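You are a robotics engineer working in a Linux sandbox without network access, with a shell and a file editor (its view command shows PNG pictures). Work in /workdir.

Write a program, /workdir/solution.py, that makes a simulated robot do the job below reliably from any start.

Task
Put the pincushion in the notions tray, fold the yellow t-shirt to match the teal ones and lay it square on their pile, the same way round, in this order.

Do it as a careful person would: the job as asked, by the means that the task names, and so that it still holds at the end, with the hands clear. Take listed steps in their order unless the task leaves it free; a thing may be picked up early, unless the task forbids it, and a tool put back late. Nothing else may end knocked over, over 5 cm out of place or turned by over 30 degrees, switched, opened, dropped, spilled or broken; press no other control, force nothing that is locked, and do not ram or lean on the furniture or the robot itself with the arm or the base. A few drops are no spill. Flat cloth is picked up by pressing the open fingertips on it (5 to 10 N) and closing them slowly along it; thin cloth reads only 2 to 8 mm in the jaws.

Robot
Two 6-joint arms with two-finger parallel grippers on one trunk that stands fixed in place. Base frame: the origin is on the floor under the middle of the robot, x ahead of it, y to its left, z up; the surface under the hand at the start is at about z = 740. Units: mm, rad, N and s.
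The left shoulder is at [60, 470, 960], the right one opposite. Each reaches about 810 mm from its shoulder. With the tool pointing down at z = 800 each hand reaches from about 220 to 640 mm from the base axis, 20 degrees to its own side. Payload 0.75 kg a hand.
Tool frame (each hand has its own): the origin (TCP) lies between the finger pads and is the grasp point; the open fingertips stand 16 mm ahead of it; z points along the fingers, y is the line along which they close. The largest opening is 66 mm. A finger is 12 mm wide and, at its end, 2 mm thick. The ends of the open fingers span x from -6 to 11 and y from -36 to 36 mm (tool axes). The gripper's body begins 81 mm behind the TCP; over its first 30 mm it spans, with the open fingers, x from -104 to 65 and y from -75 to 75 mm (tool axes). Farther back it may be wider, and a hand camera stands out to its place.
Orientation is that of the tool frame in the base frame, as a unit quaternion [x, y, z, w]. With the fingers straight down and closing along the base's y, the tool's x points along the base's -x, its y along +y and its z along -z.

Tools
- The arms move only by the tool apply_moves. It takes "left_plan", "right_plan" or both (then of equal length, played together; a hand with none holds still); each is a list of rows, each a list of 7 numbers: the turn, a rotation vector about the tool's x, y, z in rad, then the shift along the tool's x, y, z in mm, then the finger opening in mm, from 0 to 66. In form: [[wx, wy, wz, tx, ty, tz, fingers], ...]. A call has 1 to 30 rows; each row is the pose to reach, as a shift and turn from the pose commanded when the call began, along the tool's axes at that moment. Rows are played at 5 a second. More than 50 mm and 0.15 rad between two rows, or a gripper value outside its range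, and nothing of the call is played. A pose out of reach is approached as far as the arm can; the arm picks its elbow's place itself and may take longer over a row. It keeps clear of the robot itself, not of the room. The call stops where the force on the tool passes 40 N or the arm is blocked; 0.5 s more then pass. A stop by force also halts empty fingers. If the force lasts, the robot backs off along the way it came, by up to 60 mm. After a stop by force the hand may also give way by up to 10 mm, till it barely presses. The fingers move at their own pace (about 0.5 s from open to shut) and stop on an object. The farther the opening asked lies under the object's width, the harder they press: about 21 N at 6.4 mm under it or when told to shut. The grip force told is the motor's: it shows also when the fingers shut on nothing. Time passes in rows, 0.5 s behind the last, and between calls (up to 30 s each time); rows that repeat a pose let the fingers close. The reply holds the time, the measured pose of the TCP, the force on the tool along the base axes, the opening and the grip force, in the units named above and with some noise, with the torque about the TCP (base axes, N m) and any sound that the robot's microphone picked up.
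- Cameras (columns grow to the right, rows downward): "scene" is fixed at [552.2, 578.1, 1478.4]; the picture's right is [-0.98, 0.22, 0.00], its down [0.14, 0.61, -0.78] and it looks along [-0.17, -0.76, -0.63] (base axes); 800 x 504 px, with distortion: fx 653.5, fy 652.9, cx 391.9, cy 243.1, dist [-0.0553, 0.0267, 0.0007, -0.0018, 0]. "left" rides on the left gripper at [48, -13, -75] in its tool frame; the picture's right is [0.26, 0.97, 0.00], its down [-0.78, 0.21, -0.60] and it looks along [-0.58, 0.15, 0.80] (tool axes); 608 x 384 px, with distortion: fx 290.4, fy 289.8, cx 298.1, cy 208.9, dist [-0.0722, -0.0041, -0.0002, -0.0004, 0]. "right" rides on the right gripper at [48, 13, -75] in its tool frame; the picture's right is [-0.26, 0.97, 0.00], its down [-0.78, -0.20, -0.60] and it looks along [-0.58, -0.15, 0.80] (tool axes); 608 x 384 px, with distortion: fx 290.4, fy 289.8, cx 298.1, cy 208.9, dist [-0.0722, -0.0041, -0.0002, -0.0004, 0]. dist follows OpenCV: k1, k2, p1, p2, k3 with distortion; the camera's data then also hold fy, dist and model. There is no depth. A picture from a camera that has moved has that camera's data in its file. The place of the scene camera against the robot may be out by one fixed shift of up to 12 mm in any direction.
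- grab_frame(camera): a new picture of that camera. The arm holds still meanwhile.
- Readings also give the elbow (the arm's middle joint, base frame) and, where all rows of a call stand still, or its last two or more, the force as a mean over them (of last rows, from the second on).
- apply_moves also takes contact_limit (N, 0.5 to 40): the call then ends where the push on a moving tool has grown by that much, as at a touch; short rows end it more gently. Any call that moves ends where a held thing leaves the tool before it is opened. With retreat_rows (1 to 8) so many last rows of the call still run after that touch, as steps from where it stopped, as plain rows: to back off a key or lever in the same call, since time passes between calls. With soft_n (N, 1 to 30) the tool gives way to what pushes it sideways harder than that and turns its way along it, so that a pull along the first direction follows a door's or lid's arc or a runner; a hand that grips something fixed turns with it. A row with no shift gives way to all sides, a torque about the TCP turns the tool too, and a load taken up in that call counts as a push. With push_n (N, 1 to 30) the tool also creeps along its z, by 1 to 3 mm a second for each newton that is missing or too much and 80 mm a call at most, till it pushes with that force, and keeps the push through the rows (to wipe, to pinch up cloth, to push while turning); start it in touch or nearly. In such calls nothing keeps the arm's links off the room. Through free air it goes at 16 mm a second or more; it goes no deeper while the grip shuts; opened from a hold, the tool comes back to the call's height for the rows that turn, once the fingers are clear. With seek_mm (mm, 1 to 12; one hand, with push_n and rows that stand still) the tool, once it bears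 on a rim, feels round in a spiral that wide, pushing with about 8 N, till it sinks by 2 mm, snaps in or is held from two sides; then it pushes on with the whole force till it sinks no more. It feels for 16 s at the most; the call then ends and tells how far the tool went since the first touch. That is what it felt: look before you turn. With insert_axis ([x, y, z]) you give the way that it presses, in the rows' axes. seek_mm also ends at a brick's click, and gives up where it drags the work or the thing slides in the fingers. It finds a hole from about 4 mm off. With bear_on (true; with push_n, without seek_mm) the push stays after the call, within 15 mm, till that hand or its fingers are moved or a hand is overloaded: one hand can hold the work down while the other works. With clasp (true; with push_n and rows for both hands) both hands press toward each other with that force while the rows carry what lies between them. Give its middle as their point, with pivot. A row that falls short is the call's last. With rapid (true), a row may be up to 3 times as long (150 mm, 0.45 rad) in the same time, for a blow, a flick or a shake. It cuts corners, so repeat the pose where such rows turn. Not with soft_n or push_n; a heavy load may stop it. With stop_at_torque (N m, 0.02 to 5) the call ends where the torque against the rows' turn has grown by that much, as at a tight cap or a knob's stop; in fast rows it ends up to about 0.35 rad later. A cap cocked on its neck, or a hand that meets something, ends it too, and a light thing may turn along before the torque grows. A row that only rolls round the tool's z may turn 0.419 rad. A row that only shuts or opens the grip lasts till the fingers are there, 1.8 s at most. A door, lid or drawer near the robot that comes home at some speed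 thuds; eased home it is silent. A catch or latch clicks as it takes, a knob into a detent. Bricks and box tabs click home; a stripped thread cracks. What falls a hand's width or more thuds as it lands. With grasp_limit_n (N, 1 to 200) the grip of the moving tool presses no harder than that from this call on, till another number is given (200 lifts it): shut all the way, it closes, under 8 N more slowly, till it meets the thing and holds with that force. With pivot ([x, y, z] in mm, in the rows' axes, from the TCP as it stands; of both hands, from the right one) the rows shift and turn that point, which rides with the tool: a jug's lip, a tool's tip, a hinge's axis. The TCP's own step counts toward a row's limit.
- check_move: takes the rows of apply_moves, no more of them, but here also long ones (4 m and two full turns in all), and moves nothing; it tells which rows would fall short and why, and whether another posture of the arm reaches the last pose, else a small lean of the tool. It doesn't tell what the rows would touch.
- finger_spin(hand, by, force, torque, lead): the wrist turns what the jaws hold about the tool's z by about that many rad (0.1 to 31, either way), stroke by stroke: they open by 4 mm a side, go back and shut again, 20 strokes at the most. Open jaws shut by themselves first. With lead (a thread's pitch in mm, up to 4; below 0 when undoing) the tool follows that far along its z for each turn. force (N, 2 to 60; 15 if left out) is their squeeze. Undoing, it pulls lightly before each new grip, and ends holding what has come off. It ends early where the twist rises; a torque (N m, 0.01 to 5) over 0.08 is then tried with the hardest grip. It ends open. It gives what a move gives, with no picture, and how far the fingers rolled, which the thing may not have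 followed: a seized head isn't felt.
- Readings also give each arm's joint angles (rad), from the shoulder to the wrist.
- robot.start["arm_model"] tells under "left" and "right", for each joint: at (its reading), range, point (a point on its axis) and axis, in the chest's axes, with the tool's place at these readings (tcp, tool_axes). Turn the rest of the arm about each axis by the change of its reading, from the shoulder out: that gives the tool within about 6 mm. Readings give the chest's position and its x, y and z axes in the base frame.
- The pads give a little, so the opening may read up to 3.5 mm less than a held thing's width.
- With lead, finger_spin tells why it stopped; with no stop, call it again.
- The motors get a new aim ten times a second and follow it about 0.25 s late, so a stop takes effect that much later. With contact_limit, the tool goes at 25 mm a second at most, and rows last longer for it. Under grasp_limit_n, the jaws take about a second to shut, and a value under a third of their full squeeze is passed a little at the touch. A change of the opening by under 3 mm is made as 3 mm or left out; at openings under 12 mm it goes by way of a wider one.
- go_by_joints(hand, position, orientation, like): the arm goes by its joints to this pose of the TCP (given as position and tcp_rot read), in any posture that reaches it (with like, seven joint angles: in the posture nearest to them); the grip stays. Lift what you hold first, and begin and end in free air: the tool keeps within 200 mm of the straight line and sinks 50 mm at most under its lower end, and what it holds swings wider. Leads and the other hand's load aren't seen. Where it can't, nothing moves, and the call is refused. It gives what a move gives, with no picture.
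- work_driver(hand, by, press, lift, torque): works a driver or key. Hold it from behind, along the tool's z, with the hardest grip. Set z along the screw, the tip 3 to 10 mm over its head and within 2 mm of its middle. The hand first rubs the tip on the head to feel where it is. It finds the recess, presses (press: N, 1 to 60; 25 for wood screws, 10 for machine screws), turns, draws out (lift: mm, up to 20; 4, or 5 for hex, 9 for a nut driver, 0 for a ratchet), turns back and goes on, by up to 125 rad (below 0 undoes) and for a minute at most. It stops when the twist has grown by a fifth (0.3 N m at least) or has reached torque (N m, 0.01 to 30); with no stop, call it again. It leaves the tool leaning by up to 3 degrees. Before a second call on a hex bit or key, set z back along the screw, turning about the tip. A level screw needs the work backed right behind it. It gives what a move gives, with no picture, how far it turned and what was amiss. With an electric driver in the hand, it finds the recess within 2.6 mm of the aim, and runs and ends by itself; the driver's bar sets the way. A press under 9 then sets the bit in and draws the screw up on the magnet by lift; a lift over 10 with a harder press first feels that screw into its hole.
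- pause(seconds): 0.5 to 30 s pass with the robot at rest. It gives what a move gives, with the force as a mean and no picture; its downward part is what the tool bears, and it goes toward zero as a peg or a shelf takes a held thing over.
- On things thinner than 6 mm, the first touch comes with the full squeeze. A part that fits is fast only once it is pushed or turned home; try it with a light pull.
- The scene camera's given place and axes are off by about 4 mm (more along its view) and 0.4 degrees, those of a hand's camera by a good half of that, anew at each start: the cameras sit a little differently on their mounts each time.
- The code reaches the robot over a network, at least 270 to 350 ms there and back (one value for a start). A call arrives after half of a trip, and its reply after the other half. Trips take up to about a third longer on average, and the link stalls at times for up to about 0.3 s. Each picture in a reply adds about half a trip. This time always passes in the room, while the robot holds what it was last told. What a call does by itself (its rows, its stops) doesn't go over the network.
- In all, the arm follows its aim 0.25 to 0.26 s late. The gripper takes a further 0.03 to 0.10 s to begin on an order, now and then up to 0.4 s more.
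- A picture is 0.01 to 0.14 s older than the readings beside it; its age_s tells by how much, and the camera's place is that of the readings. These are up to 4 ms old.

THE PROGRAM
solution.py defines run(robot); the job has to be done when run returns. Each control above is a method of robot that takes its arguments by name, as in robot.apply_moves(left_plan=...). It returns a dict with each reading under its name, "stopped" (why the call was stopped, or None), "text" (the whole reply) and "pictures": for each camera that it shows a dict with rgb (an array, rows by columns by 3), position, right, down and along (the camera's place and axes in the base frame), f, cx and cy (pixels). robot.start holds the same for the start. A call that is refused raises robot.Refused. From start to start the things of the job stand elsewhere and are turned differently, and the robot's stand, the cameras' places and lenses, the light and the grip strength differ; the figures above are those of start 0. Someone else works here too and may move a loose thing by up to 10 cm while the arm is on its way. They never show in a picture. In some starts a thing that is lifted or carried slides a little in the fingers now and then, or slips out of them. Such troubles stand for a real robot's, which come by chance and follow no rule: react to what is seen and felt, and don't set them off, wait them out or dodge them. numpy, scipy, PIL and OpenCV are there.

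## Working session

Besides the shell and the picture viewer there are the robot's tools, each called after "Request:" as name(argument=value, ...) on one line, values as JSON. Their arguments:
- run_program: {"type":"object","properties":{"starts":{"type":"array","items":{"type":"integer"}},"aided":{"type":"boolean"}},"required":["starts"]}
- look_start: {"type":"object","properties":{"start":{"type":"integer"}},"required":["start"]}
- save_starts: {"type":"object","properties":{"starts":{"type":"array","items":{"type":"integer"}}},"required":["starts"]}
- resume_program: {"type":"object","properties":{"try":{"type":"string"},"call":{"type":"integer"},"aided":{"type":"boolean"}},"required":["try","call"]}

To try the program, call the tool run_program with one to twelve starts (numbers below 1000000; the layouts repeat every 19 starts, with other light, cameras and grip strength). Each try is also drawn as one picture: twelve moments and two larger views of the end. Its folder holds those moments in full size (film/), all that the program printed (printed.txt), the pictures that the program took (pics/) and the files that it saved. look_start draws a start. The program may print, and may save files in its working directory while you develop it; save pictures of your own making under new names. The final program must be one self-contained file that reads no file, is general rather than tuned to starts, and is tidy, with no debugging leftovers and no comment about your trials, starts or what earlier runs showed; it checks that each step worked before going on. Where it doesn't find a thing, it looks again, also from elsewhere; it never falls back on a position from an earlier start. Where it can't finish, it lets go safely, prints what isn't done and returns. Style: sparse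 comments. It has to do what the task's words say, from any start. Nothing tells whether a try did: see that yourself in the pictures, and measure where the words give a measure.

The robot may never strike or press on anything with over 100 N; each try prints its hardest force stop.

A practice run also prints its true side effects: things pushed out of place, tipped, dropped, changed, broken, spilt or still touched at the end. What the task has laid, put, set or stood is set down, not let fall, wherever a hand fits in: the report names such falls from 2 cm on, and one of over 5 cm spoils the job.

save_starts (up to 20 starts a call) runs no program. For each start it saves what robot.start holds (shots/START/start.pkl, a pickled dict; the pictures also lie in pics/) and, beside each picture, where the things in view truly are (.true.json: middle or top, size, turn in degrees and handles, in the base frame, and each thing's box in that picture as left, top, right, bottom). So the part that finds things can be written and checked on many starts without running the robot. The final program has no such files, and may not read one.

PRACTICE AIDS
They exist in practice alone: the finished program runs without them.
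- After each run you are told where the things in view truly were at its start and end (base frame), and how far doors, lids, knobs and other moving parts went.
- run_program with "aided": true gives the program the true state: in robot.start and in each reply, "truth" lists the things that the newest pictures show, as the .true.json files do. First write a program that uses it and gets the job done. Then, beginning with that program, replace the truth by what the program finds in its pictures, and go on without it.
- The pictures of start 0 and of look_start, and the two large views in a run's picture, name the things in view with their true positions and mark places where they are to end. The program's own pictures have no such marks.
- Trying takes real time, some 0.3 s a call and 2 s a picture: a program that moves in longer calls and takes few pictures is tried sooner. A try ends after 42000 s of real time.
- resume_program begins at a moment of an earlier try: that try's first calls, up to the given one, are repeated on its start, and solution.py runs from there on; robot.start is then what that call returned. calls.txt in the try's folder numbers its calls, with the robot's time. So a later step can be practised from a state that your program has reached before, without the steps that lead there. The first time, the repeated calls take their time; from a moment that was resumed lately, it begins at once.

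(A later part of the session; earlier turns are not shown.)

```bash
cd /workdir && ls && ls src dev && wc -l src/*.py && cat src/f_job.py
```

```text
dev
pics
runs
shots
solution.py
src
start0
tmp
dev:
build.sh
calib1.py
calib2.py
cam.py
close.py
crop.py
design.py
design2.py
e1.py
e2.py
e3.py
ends.py
fake.py
folds.py
hooks.py
layouts.py
lib0.py
loadv.py
mont.py
res.py
rows.py
servo.py
servo2.py
sheet.py
shirts.py
sim2.py
state.py
stg.py
t1.py
tcal.py
tcol.py
tmap.py
x1.py
x2.py
x3.py
x4.py
x5.py
x6.py
y1.py
y2.py
y3.py
y4.py

src:
a_geom.py
b_view.py
c_rig.py
d_map.py
e_shirt.py
f_job.py
  140 src/a_geom.py
  167 src/b_view.py
  147 src/c_rig.py
  165 src/d_map.py
  132 src/e_shirt.py
  415 src/f_job.py
 1166 total
# ---------------------------------------------------------------- the job

# Fingertip place, yaw and lean toward that yaw, for pictures of the table's borders.
SURVEY = {
    "left": [((290, 190, 1065), 0, -20), ((440, 150, 985), 10, 20), ((360, 170, 1095), -70, 5),
             ((330, 60, 950), -115, -15), ((290, -10, 965), -40, 0)],
    "right": [((320, -400, 1095), 30, -15), ((460, -330, 1135), -30, 15), ((300, -410, 985), -40, -20),
              ((330, -400, 1015), 80, -25), ((310, -120, 1055), 110, -20), ((410, -60, 965), 70, 25)],
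}
OVERLOOK = {"left": way((329, 178, 1137), -3, (-18, -11), OPEN), "right": way((345, -142, 1150), -19, (-19, 21), OPEN)}
ASIDE = {hand: way((260, 260 * SIGN[hand], 1100), -30 * SIGN[hand], None, OPEN) for hand in HANDS}
LAYS = 20
PRESS = 10.0
CLEAR = 135.0
TOP_HALF = 194.0
EDGE_GAP, EDGE_AHEAD, EDGE_LEAN, EDGE_HEIGHT = 56.0, -20.0, 0.0, 108.0
# The side folds close in toward the hem, which keeps the lower half hidden in the packet.
SHOULDER_GRIP = -55.0
FOLD_LINE = {"right": (82.0, 78.0), "left": (85.0, 68.0)}
# Steps inward and heights for a side, steps ahead and heights for the hem.
SIDE_PATH = {"right": [(40, 90), (125, 180), (146, 148), (55, 55), (10, 18), (-22, 11)],
             "left": [(40, 85), (122, 168), (140, 140), (55, 55), (12, 18), (-18, 11)]}
HEM_PATH = [(50, 80), (140, 125), (20, 122), (-70, 50), (-110, 20)]


def other(hand):
    return HANDS[hand == "left"]


class Job:
    def __init__(self, robot):
        self.rig = Rig(robot)
        self.pile = self.tray = None
        self.press = PRESS

    def survey(self):
        rig = self.rig
        rig.move({hand: [ASIDE[hand]] for hand in HANDS})
        for hand in HANDS:
            rig.settle(hand)
        views = []
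        for hand in HANDS:
            for tip, yaw, lean in SURVEY[hand]:
                rig.move({hand: [way(tip, yaw, lean * toward(yaw))]})
                views.append(rig.view(hand))
            rig.move({hand: [ASIDE[hand]]})
        views += self.overlook()
        fit = calibrate(views)
        if fit is None or fit[2] < 500:
            raise Failed("the table's borders were not found")
        self.set_table(*fit[:2])
        self.cushion = find_cushion(views, self.top)[0]
        self.tray = find_tray(views, self.top)[0]
        self.pile = find_pile(views, self.top)[0]
        return views

    def set_table(self, errors, sides):
        near, far, right, left = self.sides = sides
        self.rig.error, self.rig.shelf = errors, np.array([near + 270, left])
        self.top = ((GRID > [near + 3, right + 8]) & (GRID < [far - 8, left - 2])).all(axis=-1)

    def rise(self, hand, height):
        aim = self.rig.aim[hand]
        return way((*aim[:2], max(aim[2], TABLE + height)), lean=aim[4:6])

    def overlook(self):
        self.rig.move({hand: [self.rise(hand, 70), OVERLOOK[hand]] for hand in HANDS})
        for hand in HANDS:
            self.rig.settle(hand)
        return [self.rig.view(hand) for hand in HANDS]

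    def look_at(self, hand, xy, height, yaw=None):
        """A picture with the place in the clear part of the view, just ahead of the fingers."""
        yaw = heading(outward(hand, xy)) if yaw is None else yaw
        lean = -12 * toward(yaw)
        for back in np.arange(0.0, 200.0, 10.0):
            tip = at(xy - (0.3 * height + back) * toward(yaw), height)
            tip[0] = max(tip[0], 230.0)
            found = least_lean(hand, tip, yaw, lean, outward(hand, tip))
            if found is not None and norm(found - lean) < 12 + back / 5:
                break
        self.rig.move({hand: [self.rise(hand, CLEAR), way(tip, yaw, lean, OPEN)]})
        return self.rig.view(hand)

    def miss(self, hand):
        """How far the fingertips have stopped from their aim, sideways."""
        return np.clip(self.rig.tip(hand) - self.rig.aim[hand][:3], -9, 9) * [1, 1, 0]

    # ------------------------------------------------------------ pincushion

    def cushion_lean(self, hand, xy):
        out = outward(hand, xy)
        return least_lean(hand, at(xy, 4), heading(out), np.zeros(2), out)

    def take_cushion(self, hand):
        rig = self.rig
        for _ in range(4):
            xy, lean = self.cushion, self.cushion_lean(hand, self.cushion)
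            if lean is None:
                return False
            yaw = heading(outward(hand, xy))
            along = tool(yaw, lean)[:, 2]
            grip = at(xy, CUSHION_HEIGHT / 2) + 11 * along
            over = grip - 75 * along
            rig.move({hand: [self.rise(hand, CLEAR), way(at(over, CLEAR), yaw, lean, OPEN), way(over, yaw, lean)]})
            self.cushion = find_cushion([rig.view(hand)], self.top)[0]
            if self.cushion is None:
                return False
            if norm(self.cushion - xy) < 12:
                break
        grip[:2] += self.cushion - xy
        rig.move({hand: [way(grip - 40 * along, yaw, lean, step=20), way(grip, yaw, lean, step=8), way(opening=30)]})
        self.grip_height = rig.tip(hand)[2] - TABLE
        if rig.opening(hand) > 38:
            return True
        rig.move({hand: [way(opening=OPEN), self.rise(hand, CLEAR)]})
        return False

    def set_cushion(self, hand, xy, floor):
        rig = self.rig
        out = outward(hand, xy)
        goal = at(xy, floor + self.grip_height - 1)
        lean = least_lean(hand, goal, heading(out), min(norm(rig.aim[hand][4:6]), 20) * out, out)
        goal += 11 * tool(heading(out), lean)[:, 2] * [1, 1, 0]
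        if rig.move({hand: [self.rise(hand, CLEAR), way(at(goal, CLEAR), heading(out), lean), way(goal + 35 * UP, lean=lean)]}):
            return
        off = np.clip(rig.tip(hand) - rig.aim[hand][:3], -8, 8)
        rig.move({hand: [way(goal - off, lean=lean, step=7)]})
        rig.move({hand: [way(opening=64), way(goal - off + 40 * UP, lean=lean, step=20)]})

    def relay_spot(self, views):
        taken = footprint(views, is_yellow, 10)[0] | self.pile.mask() | self.tray.mask()
        free = grow(self.top, -35) & ~grow(taken & self.top, 62) & (GRID[..., 0] > 285)
        strain = np.maximum(norm(GRID - SHOULDER["right"][:2]), norm(GRID - SHOULDER["left"][:2]) - 20)
        return GRID[free][np.argmin(strain[free])]

    def put_cushion_away(self):
        rig = self.rig
        for _ in range(7):
            views = self.overlook()
            self.cushion = find_cushion(views, self.top)[0]
            if self.cushion is None or norm(self.cushion - self.tray.centre) < 150:
                views = [self.look_at("right", self.tray.centre, 230)]
                self.tray = find_tray(views, self.top)[0] or self.tray
                self.cushion = find_cushion(views, self.top, TRAY_FLOOR)[0]
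                if self.cushion is None:
                    continue
                if lookup(self.tray.mask(-22), self.cushion) > 0.5:
                    return
            lean = self.cushion_lean("right", self.cushion)
            hand = "right" if lean is not None and norm(lean) <= 32 else "left"
            rig.move({other(hand): [ASIDE[other(hand)]]})
            if hand == "left":
                spot, floor = self.relay_spot(views), 0.0
            else:
                seen = [self.look_at("right", self.tray.centre, 230)]
                self.tray = find_tray(seen, self.top)[0] or self.tray
                spot, floor = free_spot(seen, self.tray), TRAY_FLOOR
            if self.take_cushion(hand):
                self.set_cushion(hand, spot, floor)
        raise Failed("the pincushion is not in the tray")

    # ------------------------------------------------------------ handling cloth

    def see_shirt(self):
        views, self.touched = self.overlook(), False
        yellow = footprint(views, is_yellow, 5)[0]
        parts = blobs(grow(grow(yellow & self.top & ~self.tray.mask(5), -2), 2))
        if not parts or area(parts[0]) < 8000:
            raise Failed("the yellow t-shirt was not found")
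        return Shirt(parts[0], views)

    def free_right(self, x_from, x_to):
        """The right bound of the free table between two distances from the robot."""
        taken = (self.pile.mask(6) | self.tray.mask()) & (GRID[..., 0] > x_from) & (GRID[..., 0] < x_to)
        return GRID[taken][:, 1].max() if taken.any() else self.sides[2]

    def grip(self, hand, xy, yaw=None, opening=30.0):
        """A pose with both fingertips on the cloth, turned from yaw only as far as reach demands; else None."""
        away = heading(outward(hand, xy))
        yaw = away if yaw is None else yaw
        for share in np.linspace(0, 1, 9):
            facing = yaw + share * wrap(away - yaw)
            lean = least_lean(hand, at(xy), facing, np.zeros(2), toward(facing))
            if lean is not None and norm(lean) < 24 + 24 * share:
                return way(at(xy), facing, lean, opening)
        return None

    def holding(self, hand):
        return self.rig.aim[hand][6] < 1 and 0.8 < self.rig.opening(hand) < 20

    def pinch(self, grips, clear=60.0):
        """Press the open fingertips down and shut them along the cloth. Lets go unless all hold."""
        def pose(hand, height, step, gap=1.0):
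            grip = grips[hand]
            tilt = abs(tool(grip[3], grip[4:6])[2, 1]) * gap * grip[6] / 2
            shift = np.append(0.5 * min(height, 0) * outward(hand, grip), height + tilt)
            return way(grip[:3] + shift, grip[3], grip[4:6], gap * grip[6], step)

        if any(grip is None for grip in grips.values()):
            return False
        self.touched = True
        over = {hand: [self.rise(hand, clear), pose(hand, clear, 45), pose(hand, 22, 20)] for hand in grips}
        shut = {hand: [pose(hand, -self.press, 5)] + [pose(hand, 0.4 * k - self.press, 5, gap)
                                                      for k, gap in enumerate((1, 0.8, 0.6, 0.4, 0, 0, 0))]
                for hand in grips}
        stop = self.rig.move(over) or self.rig.move(shut)
        held = not stop and all(map(self.holding, grips))
        self.press = PRESS if held or stop else min(self.press + 4, 2 * PRESS)
        if not held:
            self.release(grips)
        return held

    def release(self, hands, opening=34.0):
        aims = self.rig.aim
        self.rig.move({hand: [way(aims[hand][:3] + lift * UP, lean=aims[hand][4:6], opening=opening, step=20)
                              for lift in (1, 2, 4, 50)] for hand in hands})

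    def carry(self, ways):
        """Move pinched cloth. If that fails, what is still held is laid on the free table."""
        rig = self.rig
        if not rig.move(ways) and all(map(self.holding, ways)):
            return True
        hands = [hand for hand in ways if self.holding(hand)]
        if len(hands) < len(ways):
            self.release([hand for hand in ways if hand not in hands])
        if hands:
            spots = {hand: np.clip(rig.aim[hand][:2], [320, -90], [520, 170]) for hand in hands}
            rig.move({hand: [way((*spots[hand], max(rig.aim[hand][2], TABLE + 30))), way(at(spots[hand], 25))]
                      for hand in hands})
            self.release(hands)
        return False

    # ------------------------------------------------------------ spreading the shirt

    def middle(self):
        """The line down the table on which the shirt is spread."""
        return np.clip(self.free_right(430, 640) + 215, 30, 50)

    def string_out(self, shirt, tip):
        """Hang the shirt from one point and lay it across the table in a line."""
        point = shirt.inset(tip, 10)
        hand = "left" if self.grip("left", point) is not None else "right"
        if not self.pinch({hand: self.grip(hand, point)}, CLEAR):
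            return False
        x = max(self.sides[0] + 130, 370)
        right, left = max(self.free_right(0, x + 120) + 50, -190), min(self.sides[3] - 50, 290)
        start, end = (left, right) if hand == "left" else (right + 40, 190)
        rig = self.rig
        rig.move({other(hand): [ASIDE[other(hand)]]})
        if not self.carry({hand: [self.rise(hand, 120), way(at((x + 20, start), 530)), way(at((x, end), 28))]}):
            return False
        self.release([hand])
        return True

    def shake_out(self, shirt, ends, hem):
        """Hang the shirt taut between two points and lay it down, from the hem toward the robot, else away.

        Returns where the two points were let go, or None."""
        points = dict(zip(HANDS, sorted((shirt.inset(end, 11) for end in ends), key=lambda point: -point[1])))
        apart = norm(points["left"] - points["right"])
        grips = {hand: self.grip(hand, points[hand], -15 * SIGN[hand] if hem else None) for hand in HANDS}
        if apart < 150 or not self.pinch(grips, 80):
            return None
        gap = min(apart + 45, HEM_WIDTH - 12) if hem else min(apart + 20, 430)
        near = max(self.sides[0] + 20, 262)
        start, end, high, touch = (700, near, 400, 400) if hem else (290, 590, 380, 325)
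        x, y = np.mean(list(points.values()), axis=0)[0], self.middle()

        def pose(hand, x, width, height):
            return way(at((x, y + SIGN[hand] * width / 2), height), -20 * SIGN[hand])

        lift = {hand: [self.rise(hand, 40), pose(hand, x, min(apart, gap) - 20, 200),
                       pose(hand, (x + start) / 2, gap, high + 20), pose(hand, start, gap, high)] for hand in HANDS}
        lay = {hand: [pose(hand, start, gap, touch), pose(hand, end + 0.06 * (start - end), gap - 3, 28),
                      pose(hand, end, gap - 8, 13)] for hand in HANDS}
        if not self.carry(lift) or not self.carry(lay):
            return None
        held = [self.rig.tip(hand)[:2] for hand in HANDS]
        self.release(HANDS)
        return held

    def spread(self):
        """Lay the shirt flat, face up, with its collar away from the robot."""
        held, hem_lays, other_lays = None, 0, 0
        for _ in range(LAYS):
            shirt = self.see_shirt()
            frame, hem, tip = shirt.flat(), shirt.hem(bool(held)), shirt.tip()
            ends = hem or held and shirt.trailing_pair(held, min if other_lays == 3 else max) or tuple(shirt.ends())
            if frame is not None:
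                front, smooth = shirt.centred(frame), np.ptp(shirt.extent(frame)[:, 0]) > SHIRT_LENGTH - 12
                if front and smooth and abs(heading(front.axis)) < 8 and norm(front.centre - [620, self.middle()]) < 50:
                    return shirt, front
                ends = hem = shirt.outermost(frame, -1, 1)
                if (front or smooth) and bool(front) != (frame.axis[0] > 0):
                    ends, tip = None, max(hem, key=lambda point: point[1])
            if hem and ends and hem_lays >= (2 if norm(hem[0] - hem[1]) > 0.85 * HEM_WIDTH else 1):
                edge = Box(np.mean(hem, axis=0), left_of(unit(hem[1] - hem[0])))
                ahead = np.sign(edge.local(GRID[shirt.mask])[:, 0].mean())
                ends, hem = shirt.outermost(edge, 0.3 * ahead, 1), None
            promising = ends and (hem or other_lays < 5 and norm(ends[0] - ends[1]) > 270)
            held = promising and self.shake_out(shirt, ends, bool(hem))
            if not self.touched:
                self.string_out(shirt, tip)
                hem_lays = other_lays = 0
            elif held:
                hem_lays, other_lays = (hem_lays + 1, 0) if hem else (0, other_lays + 1)
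        raise Failed("the t-shirt could not be spread out")

    # ------------------------------------------------------------ folding

    def tuck_side(self, shirt, frame, side):
        """Lift the shirt along a fold line, so that the side hangs, and lay it down onto that side."""
        sign, yaw, (upper, lower) = SIGN[side], heading(frame.axis), FOLD_LINE[side]
        hem = max(shirt.extent(frame)[0, 0] + 22, (283 - frame.point(0, sign * lower)[0]) / frame.axis[0])
        places = {side: (SHOULDER_GRIP, upper), other(side): (hem, lower)}
        if not self.pinch({hand: self.grip(hand, frame.point(u, sign * v), yaw, 28) for hand, (u, v) in places.items()}):
            return False

        def pose(hand, inward, height):
            u, v = places[hand]
            if hand != side:
                inward, height = max(0.88 * inward, -8), 0.88 * height + 1.5
            return way(at(frame.point(u + (3 if hand == side else -3), sign * (v - inward)), height), step=30)

        if self.carry({hand: [self.rise(hand, 12)] + [pose(hand, *step) for step in SIDE_PATH[side]] for hand in HANDS}):
            self.release(HANDS, 30)
        return True

    def tuck_hem(self, shirt, frame):
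        """Lift the strip across its middle and lay the collar half over the hem half."""
        line = shirt.extent(frame)[1, 0] - TOP_HALF
        leans = {hand: -24 * SIGN[hand] * left_of(frame.axis) for hand in HANDS}

        def pose(hand, ahead, height, across=54.0):
            return way(at(frame.point(line + ahead, SIGN[hand] * across), height),
                       heading(frame.axis) + 90 * SIGN[hand], leans[hand], step=30)

        grips = {hand: np.r_[pose(hand, 0, 0, 52)[:6], 40, 45] for hand in HANDS}
        if not self.pinch(grips):
            return False
        if self.carry({hand: [self.rise(hand, 12)] + [pose(hand, *step) for step in HEM_PATH] for hand in HANDS}):
            self.release(HANDS, 40)
        return True

    def fold(self, shirt, frame):
        """Sides and hem under, each step checked. Returns the packet and its frame, or None."""
        def attempt(step, *side):
            seen = shirt
            for _ in range(3):
                done, seen = step(seen, frame, *side), self.see_shirt()
                if done:
                    break
            return seen

        shirt = attempt(self.tuck_side, "right")
        frame, miss = shirt.fit(NECKLINE + flank("left"), frame)
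        frame = shirt.centred(frame, [1]) or frame
        self.note("side1", shirt, frame, miss, shirt.span(frame, np.arange(-320, -30, 40))[:, 0])
        shirt = attempt(self.tuck_side, "left")
        frame, widths = shirt.squared(frame, np.arange(-320, -40, 20))
        self.note("strip", shirt, frame, widths, shirt.extent(frame).ravel())
        shirt = attempt(self.tuck_hem)
        frame = Box(GRID[shirt.mask].mean(axis=0), frame.axis)
        frame, widths = shirt.squared(frame, np.arange(-60, 51, 10))
        self.note("packet", shirt, frame, widths, shirt.extent(frame).ravel())
        return shirt, frame

    # ------------------------------------------------------------ onto the pile

    def see_pile(self):
        views = [self.look_at("right", self.pile.centre, 300, yaw) for yaw in (0, 50)]
        self.pile = find_pile(views, self.top)[0]

    def see_stack(self):
        """The outline of the shirt on the pile, whatever the height of its parts."""
        views = [self.look_at("right", self.pile.point(along, across), 330, yaw)
                 for along, across, yaw in ((20, 110, -20), (70, 40, 20), (0, -20, 60))]
        hull = np.any([footprint(views, is_yellow, height)[0] for height in range(28, 77, 8)], axis=0)
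        parts = blobs(grow(grow(hull & self.pile.mask(150), -2), 2))
        return Shirt(parts[0], views) if parts else None

    def slide_onto_pile(self, shirt, frame):
        """Pinch the packet's right edge and draw it up onto the pile."""
        rig, pile, (low, high) = self.rig, self.pile, shirt.extent(frame)
        middle = (low[0] + high[0]) / 2
        right, left = np.median(shirt.span(frame, middle + np.arange(-40, 21, 10)), axis=0)
        side, inside = left_of(frame.axis), EDGE_GAP - 7
        point = frame.point(middle + EDGE_AHEAD, right + inside - EDGE_GAP / 2)
        grip = way(at(point), heading(frame.axis), EDGE_LEAN * side, EDGE_GAP)
        if not self.pinch({"right": grip}, 80):
            return False
        stop = inside - (left - right) / 2 - 14

        def pose(across, height, step=20, opening=None):
            return way(at(pile.point(EDGE_AHEAD, across), height), heading(pile.axis), None, opening, step)

        first = point - 25 * side
        if self.carry({"right": [self.rise("right", 15), way(at(first, 70), step=15), pose(130, EDGE_HEIGHT),
                                 pose(20, EDGE_HEIGHT), pose(stop + 5, 80), pose(stop, 58, 8)]}):
            gaps = np.minimum(np.array([14, 26, 38, 52, 66, 66]), EDGE_GAP + 6)
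            rig.move({"right": [pose(stop - gap / 2, 58 + k, opening=gap) for k, gap in enumerate(gaps)]
                      + [pose(stop - gaps[-1] / 2, 120)]})
        return True

    def nudge(self, point, direction, reach):
        """Push along direction with both fingertips, from that far before the point up to it."""
        yaw = heading(direction)
        yaw = min((yaw, yaw + 180, yaw - 180), key=lambda turned: abs(turned - heading(outward("right", point))))

        def pose(back, height, step):
            return way(at(point - back * direction, height), yaw, 18 * direction, OPEN, step)

        self.rig.move({"right": [self.rise("right", CLEAR), pose(reach, CLEAR, 45), pose(reach, 24, 25), pose(0, 34, 6),
                                 pose(0, 34, 6), pose(25, 40, 12), pose(25, CLEAR, 30)]})
```

```bash
cd /workdir && cat src/a_geom.py src/b_view.py src/c_rig.py
```

```text
"""Pincushion into the tray, then spread, fold and stack the yellow t-shirt."""
from itertools import permutations

import cv2
import numpy as np
from scipy import ndimage, optimize
from scipy.spatial.transform import Rotation

HANDS = ("left", "right")
SIGN = {"left": 1.0, "right": -1.0}
SHOULDER = {hand: np.array([60.0, 470.0 * SIGN[hand], 960.0]) for hand in HANDS}
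UPPER_ARM, FOREARM, WRIST = 305.85, 300.0, 199.75
FINGERTIP = 16.0
GRIPPER_CORNERS = np.array([(x, y, -81 - FINGERTIP) for x, y in ((65, 25), (65, -25), (15, 75), (15, -75),
                                                                 (-104, 45), (-104, -45))])
OPEN = 66.0
TABLE = 740.0
UP = np.array([0.0, 0.0, 1.0])


class Failed(Exception):
    """A step can't be done."""


# ---------------------------------------------------------------- geometry

def norm(v):
    return np.linalg.norm(v, axis=-1)


def unit(v):
    return v / np.maximum(norm(v), 1e-9)[..., None]


def dot(a, b):
    return (a * b).sum(axis=-1)


def turn(rotvec):
    return Rotation.from_rotvec(rotvec).as_matrix()


def rotvec(R):
    return Rotation.from_matrix(R).as_rotvec()


def heading(v):
    return float(np.degrees(np.arctan2(v[1], v[0])))


def toward(degrees):
    return np.array([np.cos(np.radians(degrees)), np.sin(np.radians(degrees))])


def wrap(degrees, period=360.0):
    return (degrees + period / 2) % period - period / 2


def left_of(v):
    return np.array([-v[1], v[0]])


def at(xy, height=0.0):
    return np.array([xy[0], xy[1], TABLE + height])


def tool(yaw, lean=(0.0, 0.0)):
    """Fingers down with the camera facing yaw, then their tips swung along the vector lean (degrees)."""
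    lean = np.radians(lean)
    swing = np.stack([lean[..., 1], -lean[..., 0], 0 * lean[..., 0]], axis=-1)
    return turn(swing) @ turn(np.radians(yaw) * UP) @ np.diag([-1.0, 1.0, -1.0])


def outward(hand, point):
    return unit(np.asarray(point)[:2] - SHOULDER[hand][:2])


def joint_lines(hand, p, R):
    """Directions of the six joint axes at a tool pose, and a point on each."""
    wrist = p - WRIST * R[..., 2]
    shoulder = SHOULDER[hand] + 0 * wrist
    span = norm(wrist - shoulder)[..., None]
    ahead = unit(wrist - shoulder)
    side = unit(np.cross(UP, ahead))
    cos_bend = np.clip((span ** 2 + UPPER_ARM ** 2 - FOREARM ** 2) / (2 * span * UPPER_ARM), -1, 1)
    elbow = shoulder + UPPER_ARM * (cos_bend * ahead + np.sqrt(1 - cos_bend ** 2) * np.cross(ahead, side))
    forearm = unit(wrist - elbow)
    axes = [UP + 0 * side, side, side, forearm, unit(np.cross(forearm, R[..., 2])), R[..., 2]]
    return np.array(axes), np.array([shoulder, shoulder, elbow, wrist, wrist, wrist])


def joint_shift(lines, offsets):
    """The rigid motion (Q, t) of the tool when the joints turn by the offsets."""
    Q, t = np.eye(3), np.zeros(3)
    for step, point in zip(turn(lines[0] * offsets[:, None]), lines[1]):
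        Q, t = Q @ step, t + Q @ (point - step @ point)
    return Q, t


def joint_steps(hand, start, end):
    """The joints' turns in degrees between two nearby tool poses."""
    axes, points = joint_lines(hand, *end)
    jacobian = np.vstack([np.cross(axes, end[0] - points).T, axes.T])
    return np.degrees(np.linalg.lstsq(jacobian, np.r_[end[0] - start[0], rotvec(end[1] @ start[1].T)], rcond=None)[0])


def joint_lag(hand, p, R, sense):
    """How far weight and friction leave the joints off their command, when they last moved in that sense."""
    axes, points = joint_lines(hand, p, R)
    load = dot(np.cross(UP, points[3] + 50 * R[:, 2] - points), axes) / 300
    sag = np.array([0, -0.27, 0.28, 0, 0, 0]) + np.array([0, 0.9, 0.27, 3.6, 1.9, 0]) * load
    friction = np.array([0.25, 0.47 * abs(load[1]), 0.58, 0.17, 0.2, 0.37])
    return np.radians(sag - friction * sense)


def gripper_corners(tip, R):
    return tip + np.swapaxes(R @ GRIPPER_CORNERS.T, -1, -2)


def reachable(hand, tip, R):
    """Whether the fingertips get there well inside the joint limits, clear of table and base plate."""
    axes, points = joint_lines(hand, tip - FINGERTIP * R[..., 2], R)
    span = norm(points[3] - points[0])
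    pitch = np.arccos(np.clip(dot(axes[3], axes[5]), -1, 1))
    roll = np.degrees(np.arctan2(dot(np.cross(axes[4], R[..., 1]), axes[5]), dot(axes[4], R[..., 1])))
    upright = wrap(heading(outward(hand, tip)) - np.degrees(np.arctan2(-R[..., 1, 0], -R[..., 0, 0])))
    corners = gripper_corners(tip, R)
    clear = (corners[..., 2] > TABLE + 4) & ((corners[..., 0] > 188) | (corners[..., 2] > 888))
    return ((span > 170) & (span < 590) & (pitch > 0.25) & (pitch < 2.08) & clear.all(axis=-1)
            & (dot(axes[4], axes[1]) > 0.1) & (np.abs(upright + wrap(roll - upright)) < 165))


def least_lean(hand, tip, yaw, lean, direction):
    """The lean, changed as little as possible along direction so that the arm reaches; else None."""
    extra = np.array(sorted(range(-30, 95), key=abs), float)
    leans = lean + extra[:, None] * direction
    good = reachable(hand, tip, tool(yaw, leans))
    return leans[np.argmax(good)] if good.any() else None


# ---------------------------------------------------------------- pictures

# Where the open fingers stand in a hand camera's picture, with a margin.
FINGERS = {
    "left": [[(0, 132), (130, 114), (219, 110), (220, 156), (104, 384), (0, 384)],
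             [(386, 158), (402, 156), (608, 256), (608, 384), (410, 384), (381, 196)]],
    "right": [[(608, 122), (470, 106), (382, 103), (381, 150), (503, 384), (608, 384)],
              [(215, 152), (199, 150), (0, 256), (0, 384), (190, 384), (220, 190)]],
}


class View:
    """A hand camera's picture, white-balanced on the table top."""

    def __init__(self, hand, picture, p, R):
        self.hand, self.R = hand, R
        self.lines = joint_lines(hand, p, R)
        self.read_place = np.array(picture["position"], float)
        self.read_axes = np.array([picture[k] for k in ("right", "down", "along")], float).T
        self.place, self.axes = self.read_place, self.read_axes
        self.K = np.array([[picture["f"], 0, picture["cx"]],
                           [0, picture.get("fy", picture["f"]), picture["cy"]], [0, 0, 1]])
        self.dist = np.array(picture.get("dist", np.zeros(5)), float)
        rgb = np.asarray(picture["rgb"], np.float32)
        fingers = np.zeros(rgb.shape[:2], np.uint8)
        for outline in FINGERS[hand]:
            cv2.fillPoly(fingers, [np.array(outline)], 1)
        self.clear = fingers == 0
        pixels = cv2.blur(rgb, (5, 5))[self.clear][::7]
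        least = pixels.min(axis=1)
        white = pixels[least >= 0.85 * np.percentile(least, 97)]
        self.rgb = rgb / np.maximum(np.median(white, axis=0), 1)

    def correct(self, error):
        """Place the camera by an arm's errors: six joint offsets, the mount's turn and shift."""
        Q, t = joint_shift(self.lines, error[:6])
        self.axes = Q @ turn(self.R @ error[6:9]) @ self.read_axes
        self.place = Q @ (self.read_place + self.R @ error[9:12]) + t
        return self

    def project(self, points):
        q = (np.asarray(points, float) - self.place) @ self.axes
        x, y = (q[..., i] / np.maximum(q[..., 2], 1e-6) for i in (0, 1))
        k1, k2, p1, p2, _ = self.dist
        r2 = np.minimum(x * x + y * y, 2.5)
        gain = 1 + k1 * r2 + k2 * r2 * r2
        u = x * gain + 2 * p1 * x * y + p2 * (r2 + 2 * x * x)
        v = y * gain + 2 * p2 * x * y + p1 * (r2 + 2 * y * y)
        uv = np.stack([u, v], axis=-1) * np.diag(self.K)[:2] + self.K[:2, 2]
        return np.where(r2[..., None] < 2.5, uv, -100.0)

    def rays(self, pixels):
        pixels = np.array(pixels, float).reshape(-1, 1, 2)
        xy = cv2.undistortPointsIter(pixels, self.K, self.dist, None, None, (3, 30, 1e-8))[:, 0]
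        return np.column_stack([xy, np.ones(len(xy))])

    def ground(self, rays, height=0.0):
        rays = rays @ self.axes.T
        reach = (self.place[2] - TABLE - height) / np.maximum(-rays[..., 2:], 1e-3)
        return self.place[:2] + rays[..., :2] * reach

    def table_borders(self):
        """Straight borders of the white top, as pairs of rays with the top on their left."""
        rgb = cv2.undistort(self.rgb, self.K, self.dist)
        clear = cv2.undistort(self.clear.astype(np.float32), self.K, self.dist) > 0.99
        soft = cv2.blur(rgb, (3, 3))
        white = (soft.min(axis=2) > 0.78 * soft.max(axis=2)) & (soft.min(axis=2) > 0.35) & clear
        blue = np.clip(200 * rgb[..., 2], 0, 255).astype(np.uint8)
        found = cv2.createLineSegmentDetector().detect(blue)[0]
        borders = []
        for a, b in ([] if found is None else found.reshape(-1, 2, 2).astype(float)):
            if norm(b - a) < 35:
                continue
            along, normal = np.linspace(a, b, 12), left_of(unit(b - a))

            def beside(image, offset):
                return ndimage.map_coordinates(image, (along + offset * normal).T[::-1], order=0).mean()

            if beside(blue, 3) > beside(blue, -3):
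                a, b, normal = b, a, -normal
            if min(beside(white, -4), beside(white, -10)) > 0.7 and beside(clear, 3) > 0.7:
                borders.append((np.array([a, b]) - self.K[:2, 2]) / np.diag(self.K)[:2])
        return np.concatenate([np.reshape(borders, (-1, 2, 2)), np.ones((len(borders), 2, 1))], axis=2)


# ---------------------------------------------------------------- calibration

ERROR_SPREAD = np.r_[np.radians([2, 0.7, 0.7, 4, 3, 3]), np.radians([0.25] * 3), [1.5] * 3]
SIDE_AXIS = np.array([0, 0, 1, 1])
SIDE_SIGN = np.array([-1.0, 1.0, -1.0, 1.0])


def calibrate(views):
    """Fit both arms' errors so that all views show the same rectangular table top.

    Returns the errors, the top's sides (near, far, right, left) and the pixels of border that agree."""
    borders = [view.table_borders() for view in views]
    lengths = [norm(b[:, 1] - b[:, 0]) * view.K[0, 0] for view, b in zip(views, borders)]

    def place(x):
        errors = dict(zip(HANDS, x[:24].reshape(2, 12) * ERROR_SPREAD))
        for view in views:
            view.correct(errors[view.hand])
        return errors

    def classify():
        kinds, offsets = [], []
        for view, b in zip(views, borders):
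            ends = view.ground(b)
            run = ends[:, 1] - ends[:, 0]
            bearing = np.degrees(np.arctan2(-run[:, 0], run[:, 1]))
            off = np.abs(wrap(bearing[:, None] - np.array([180, 0, -90, 90])))
            kind = off.argmin(axis=1)
            offsets.append(ends.mean(axis=1)[np.arange(len(b)), SIDE_AXIS[kind]])
            kinds.append(np.where(off.min(axis=1) < 16, kind, -1))
        return kinds, offsets

    def misses(x, kinds, directions_only):
        place(x)
        out = []
        for view, b, kind in zip(views, borders, kinds):
            rays = b @ view.axes.T / norm(b)[..., None]
            axis, row = SIDE_AXIS[kind], np.arange(len(b))
            if directions_only:
                miss = np.cross(rays[:, 0], rays[:, 1])[row, 1 - axis][:, None] * [0.5, -0.5]
            else:
                normal = np.zeros((len(b), 3))
                normal[row, axis] = view.place[2] - TABLE
                normal[:, 2] = x[24 + kind] - view.place[axis]
                miss = np.einsum("nkj,nj->nk", rays, normal / norm(normal)[:, None])
            out.append(np.where(kind[:, None] >= 0, miss * view.K[0, 0], 100.0))
        return np.concatenate(out)

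    def refine(x, kinds, directions_only, tolerance):
        for _ in range(3):
            miss = misses(x, kinds, directions_only)
            trust = 1 / (1 + (miss ** 2).mean(axis=1) / tolerance ** 2)
            weight = trust * np.sqrt(np.concatenate(lengths) / 100) / max(tolerance, 0.6)

            def cost(y):
                return np.r_[(misses(y, kinds, directions_only) * weight[:, None]).ravel(), y[:24]]

            now = cost(x)
            J = np.array([cost(x + step) - now for step in 1e-3 * np.eye(28)]).T / 1e-3
            x = x - np.linalg.solve(J.T @ J + 1e-6 * np.eye(28), J.T @ now)
        return x

    x = np.zeros(28)
    place(x)
    for tolerance in (6, 3, 1.5):
        x = refine(x, classify()[0], True, tolerance)
    kinds, offsets = classify()
    kind, offset, length = map(np.concatenate, (kinds, offsets, lengths))
    for side in range(4):
        out, weight = SIDE_SIGN[side] * offset[kind == side], length[kind == side]
        if not len(out):
            return None
        support = (np.abs(out[:, None] - out) < 30) @ weight
        outermost = out[support > 0.3 * support.max()].max()
        x[24 + side] = SIDE_SIGN[side] * out[np.argmax(support * (out > outermost - 80))]
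    for tolerance in (12, 6, 3, 1.5, 0.8):
        x = refine(x, classify()[0], False, tolerance)
    good = np.abs(misses(x, classify()[0], False)).max(axis=1) < 1.5
    owner = np.concatenate([[view.hand] * len(b) for view, b in zip(views, borders)])
    return place(x), x[24:], min(length[good & (owner == hand)].sum() for hand in HANDS)


# ---------------------------------------------------------------- arms

def way(tip=None, yaw=None, lean=None, opening=None, step=45.0):
    """A waypoint of the fingertips, with the mm a row toward it.

    What is left out stays, but a new place is taken upright."""
    if lean is None and tip is not None:
        lean = (0.0, 0.0)
    parts = zip((tip, yaw, lean, opening, step), (3, 1, 2, 1, 1))
    return np.concatenate([np.full(n, np.nan if part is None else part, float) for part, n in parts])


def blend(a, b, n):
    return [{hand: a[hand] + (b[hand] - a[hand]) * k / n for hand in a} for k in range(1, n + 1)]


class Rig:
    """Moves the fingertips in true coordinates. An aim is tip (3), yaw, lean (2) and opening."""

    def __init__(self, robot):
        self.robot, self.last = robot, robot.start
        self.error = {hand: np.zeros(12) for hand in HANDS}
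        self.shelf = np.array([400.0, 300.0])
        self.sent, self.aim, self.sense, self.unsure = {}, {}, {}, set()
        for hand in HANDS:
            self.adopt(hand, self.opening(hand))

    def reading(self, hand):
        return (np.array(self.last[hand + "_position"], float),
                Rotation.from_quat(self.last[hand + "_tcp_rot"]).as_matrix())

    def shifted(self, hand, p, R, offsets):
        Q, t = joint_shift(joint_lines(hand, p, R), offsets)
        return Q @ p + t, Q @ R

    def pose(self, hand):
        p, R = self.shifted(hand, *self.reading(hand), self.error[hand][:6])
        return p + FINGERTIP * R[:, 2], R

    def tip(self, hand):
        return self.pose(hand)[0]

    def opening(self, hand):
        return self.last[hand + "_opening"]

    def adopt(self, hand, opening):
        """Take the measured pose as the commanded one, which it is only roughly."""
        self.sent[hand], self.sense[hand] = self.reading(hand), np.zeros(6)
        self.unsure.add(hand)
        tip, R = self.pose(hand)
        lean = np.degrees(np.arccos(np.clip(-R[2, 2], -1, 1))) * unit(R[:2, 2])
        upright = tool(0.0, lean) @ np.diag([-1.0, 1.0, -1.0])
        yaw, near = heading(-upright.T @ R[:, 0]), heading(outward(hand, tip))
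        self.aim[hand] = way(tip, near + wrap(yaw - near), lean, min(opening, OPEN))[:7]

    def command(self, hand, aim):
        R = tool(aim[3], aim[4:6])
        return self.shifted(hand, aim[:3] - FINGERTIP * R[:, 2], R, -self.error[hand][:6])

    def into_shelf(self, aim):
        """How far the hand would stand in the shelves at the table's left side."""
        R = tool(aim[3], aim[4:6])
        wrist = aim[:3] - (WRIST + FINGERTIP) * R[:, 2]
        points = np.vstack([gripper_corners(aim[:3], R), aim[:3] + 20, wrist + 45])[:, :2] - self.shelf
        return np.minimum(points[:, 1], 2 * points[:, 0] + 40).max()

    def within_reach(self, hand, aim):
        """The aim, leaned as far as needed and, at the very limit, drawn a little toward the shoulder."""
        out = outward(hand, aim)
        for short in range(0, 90, 5):
            tip = aim[:3] - short * np.append(out, 0)
            tip[0] += short * 2 * (aim[0] < 300)
            lean = least_lean(hand, tip, aim[3], aim[4:6], out)
            if lean is not None:
                found = np.r_[tip, aim[3], lean, aim[6]]
                found[1] -= max(self.into_shelf(found), 0)
                return found
        raise Failed(f"the {hand} hand can't reach {aim[:3].round()}")

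    def rows_between(self, a, b, step):
        need = 1.0
        for hand in a:
            (p, R), (q, S) = self.command(hand, a[hand]), self.command(hand, b[hand])
            need = max(need, norm(q - p) / step, norm(rotvec(R.T @ S)) / 0.12)
        return int(np.ceil(need - 1e-6))

    def plan(self, ways):
        rows = [{hand: self.aim[hand] for hand in ways}]
        for k in range(max(map(len, ways.values()))):
            start = rows[-1]
            wanted = {hand: w[k] if k < len(w) else way() for hand, w in ways.items()}
            goal = {hand: self.within_reach(hand, np.where(np.isnan(w[:7]), start[hand], w[:7]))
                    for hand, w in wanted.items()}
            for row in blend(start, goal, self.rows_between(start, goal, min(w[7] for w in wanted.values()))):
                row = {hand: self.within_reach(hand, aim) for hand, aim in row.items()}
                rows += blend(rows[-1], row, self.rows_between(rows[-1], row, 48))
        return rows[1:]

    def lead(self, hand, aim):
        """The command that makes the soft joints come to rest at the aim."""
        pose = self.command(hand, aim)
        steps = joint_steps(hand, self.command(hand, self.aim[hand]), pose)
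        self.aim[hand], self.sense[hand] = aim, np.clip(self.sense[hand] + steps / 0.2, -1, 1)
        return self.shifted(hand, *pose, -joint_lag(hand, *pose, self.sense[hand]))

    def move(self, ways, **options):
        """Take each hand through its waypoints, both in step. Returns why it stopped, or None."""
        rows = self.plan(ways)
        while rows:
            origin, before = dict(self.sent), {hand: self.aim[hand][6] for hand in ways}
            played = [{hand: np.r_[np.zeros(6), before[hand]] for hand in ways}]
            while rows and len(played) < 29:
                row = {}
                for hand, aim in rows.pop(0).items():
                    (p, R), (q, S) = origin[hand], self.lead(hand, aim)
                    row[hand] = np.r_[rotvec(R.T @ S), R.T @ (q - p), np.clip(aim[6], 0, OPEN)]
                    self.sent[hand] = q, S
                jumps = np.array([row[hand] - played[-1][hand] for hand in ways])
                parts = max(norm(jumps[:, :3]).max() / 0.145, norm(jumps[:, 3:6]).max() / 49.5)
                played += blend(played[-1], row, int(parts) + 1)
                if max(norm(row[hand][:3]) for hand in ways) > 2.6:
                    break
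            plans = {hand + "_plan": [row[hand].tolist() for row in played[1:]] for hand in ways}
            self.last = self.robot.apply_moves(**plans, **options)
            stop = self.last["stopped"] or next((key for key in self.last if "approached" in key), None)
            if stop:
                for hand in ways:
                    kept = all(row[hand][6] == before[hand] for row in played)
                    self.adopt(hand, before[hand] if kept else self.opening(hand))
                return stop
        return None

    def settle(self, hand):
        """After a stop, go to the aim by the joints: that tells exactly what pose is commanded."""
        if hand in self.unsure:
            p, R = self.lead(hand, self.within_reach(hand, self.aim[hand]))
            self.last = self.robot.go_by_joints(hand=hand, position=p.tolist(),
                                                orientation=Rotation.from_matrix(R).as_quat().tolist(),
                                                like=list(self.last[hand + "_joint angles"]))
            self.sent[hand] = p, R
            self.unsure.discard(hand)

    def view(self, hand):
        picture = self.robot.grab_frame(camera=hand)["pictures"][hand]
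        return View(hand, picture, *self.reading(hand)).correct(self.error[hand])
```

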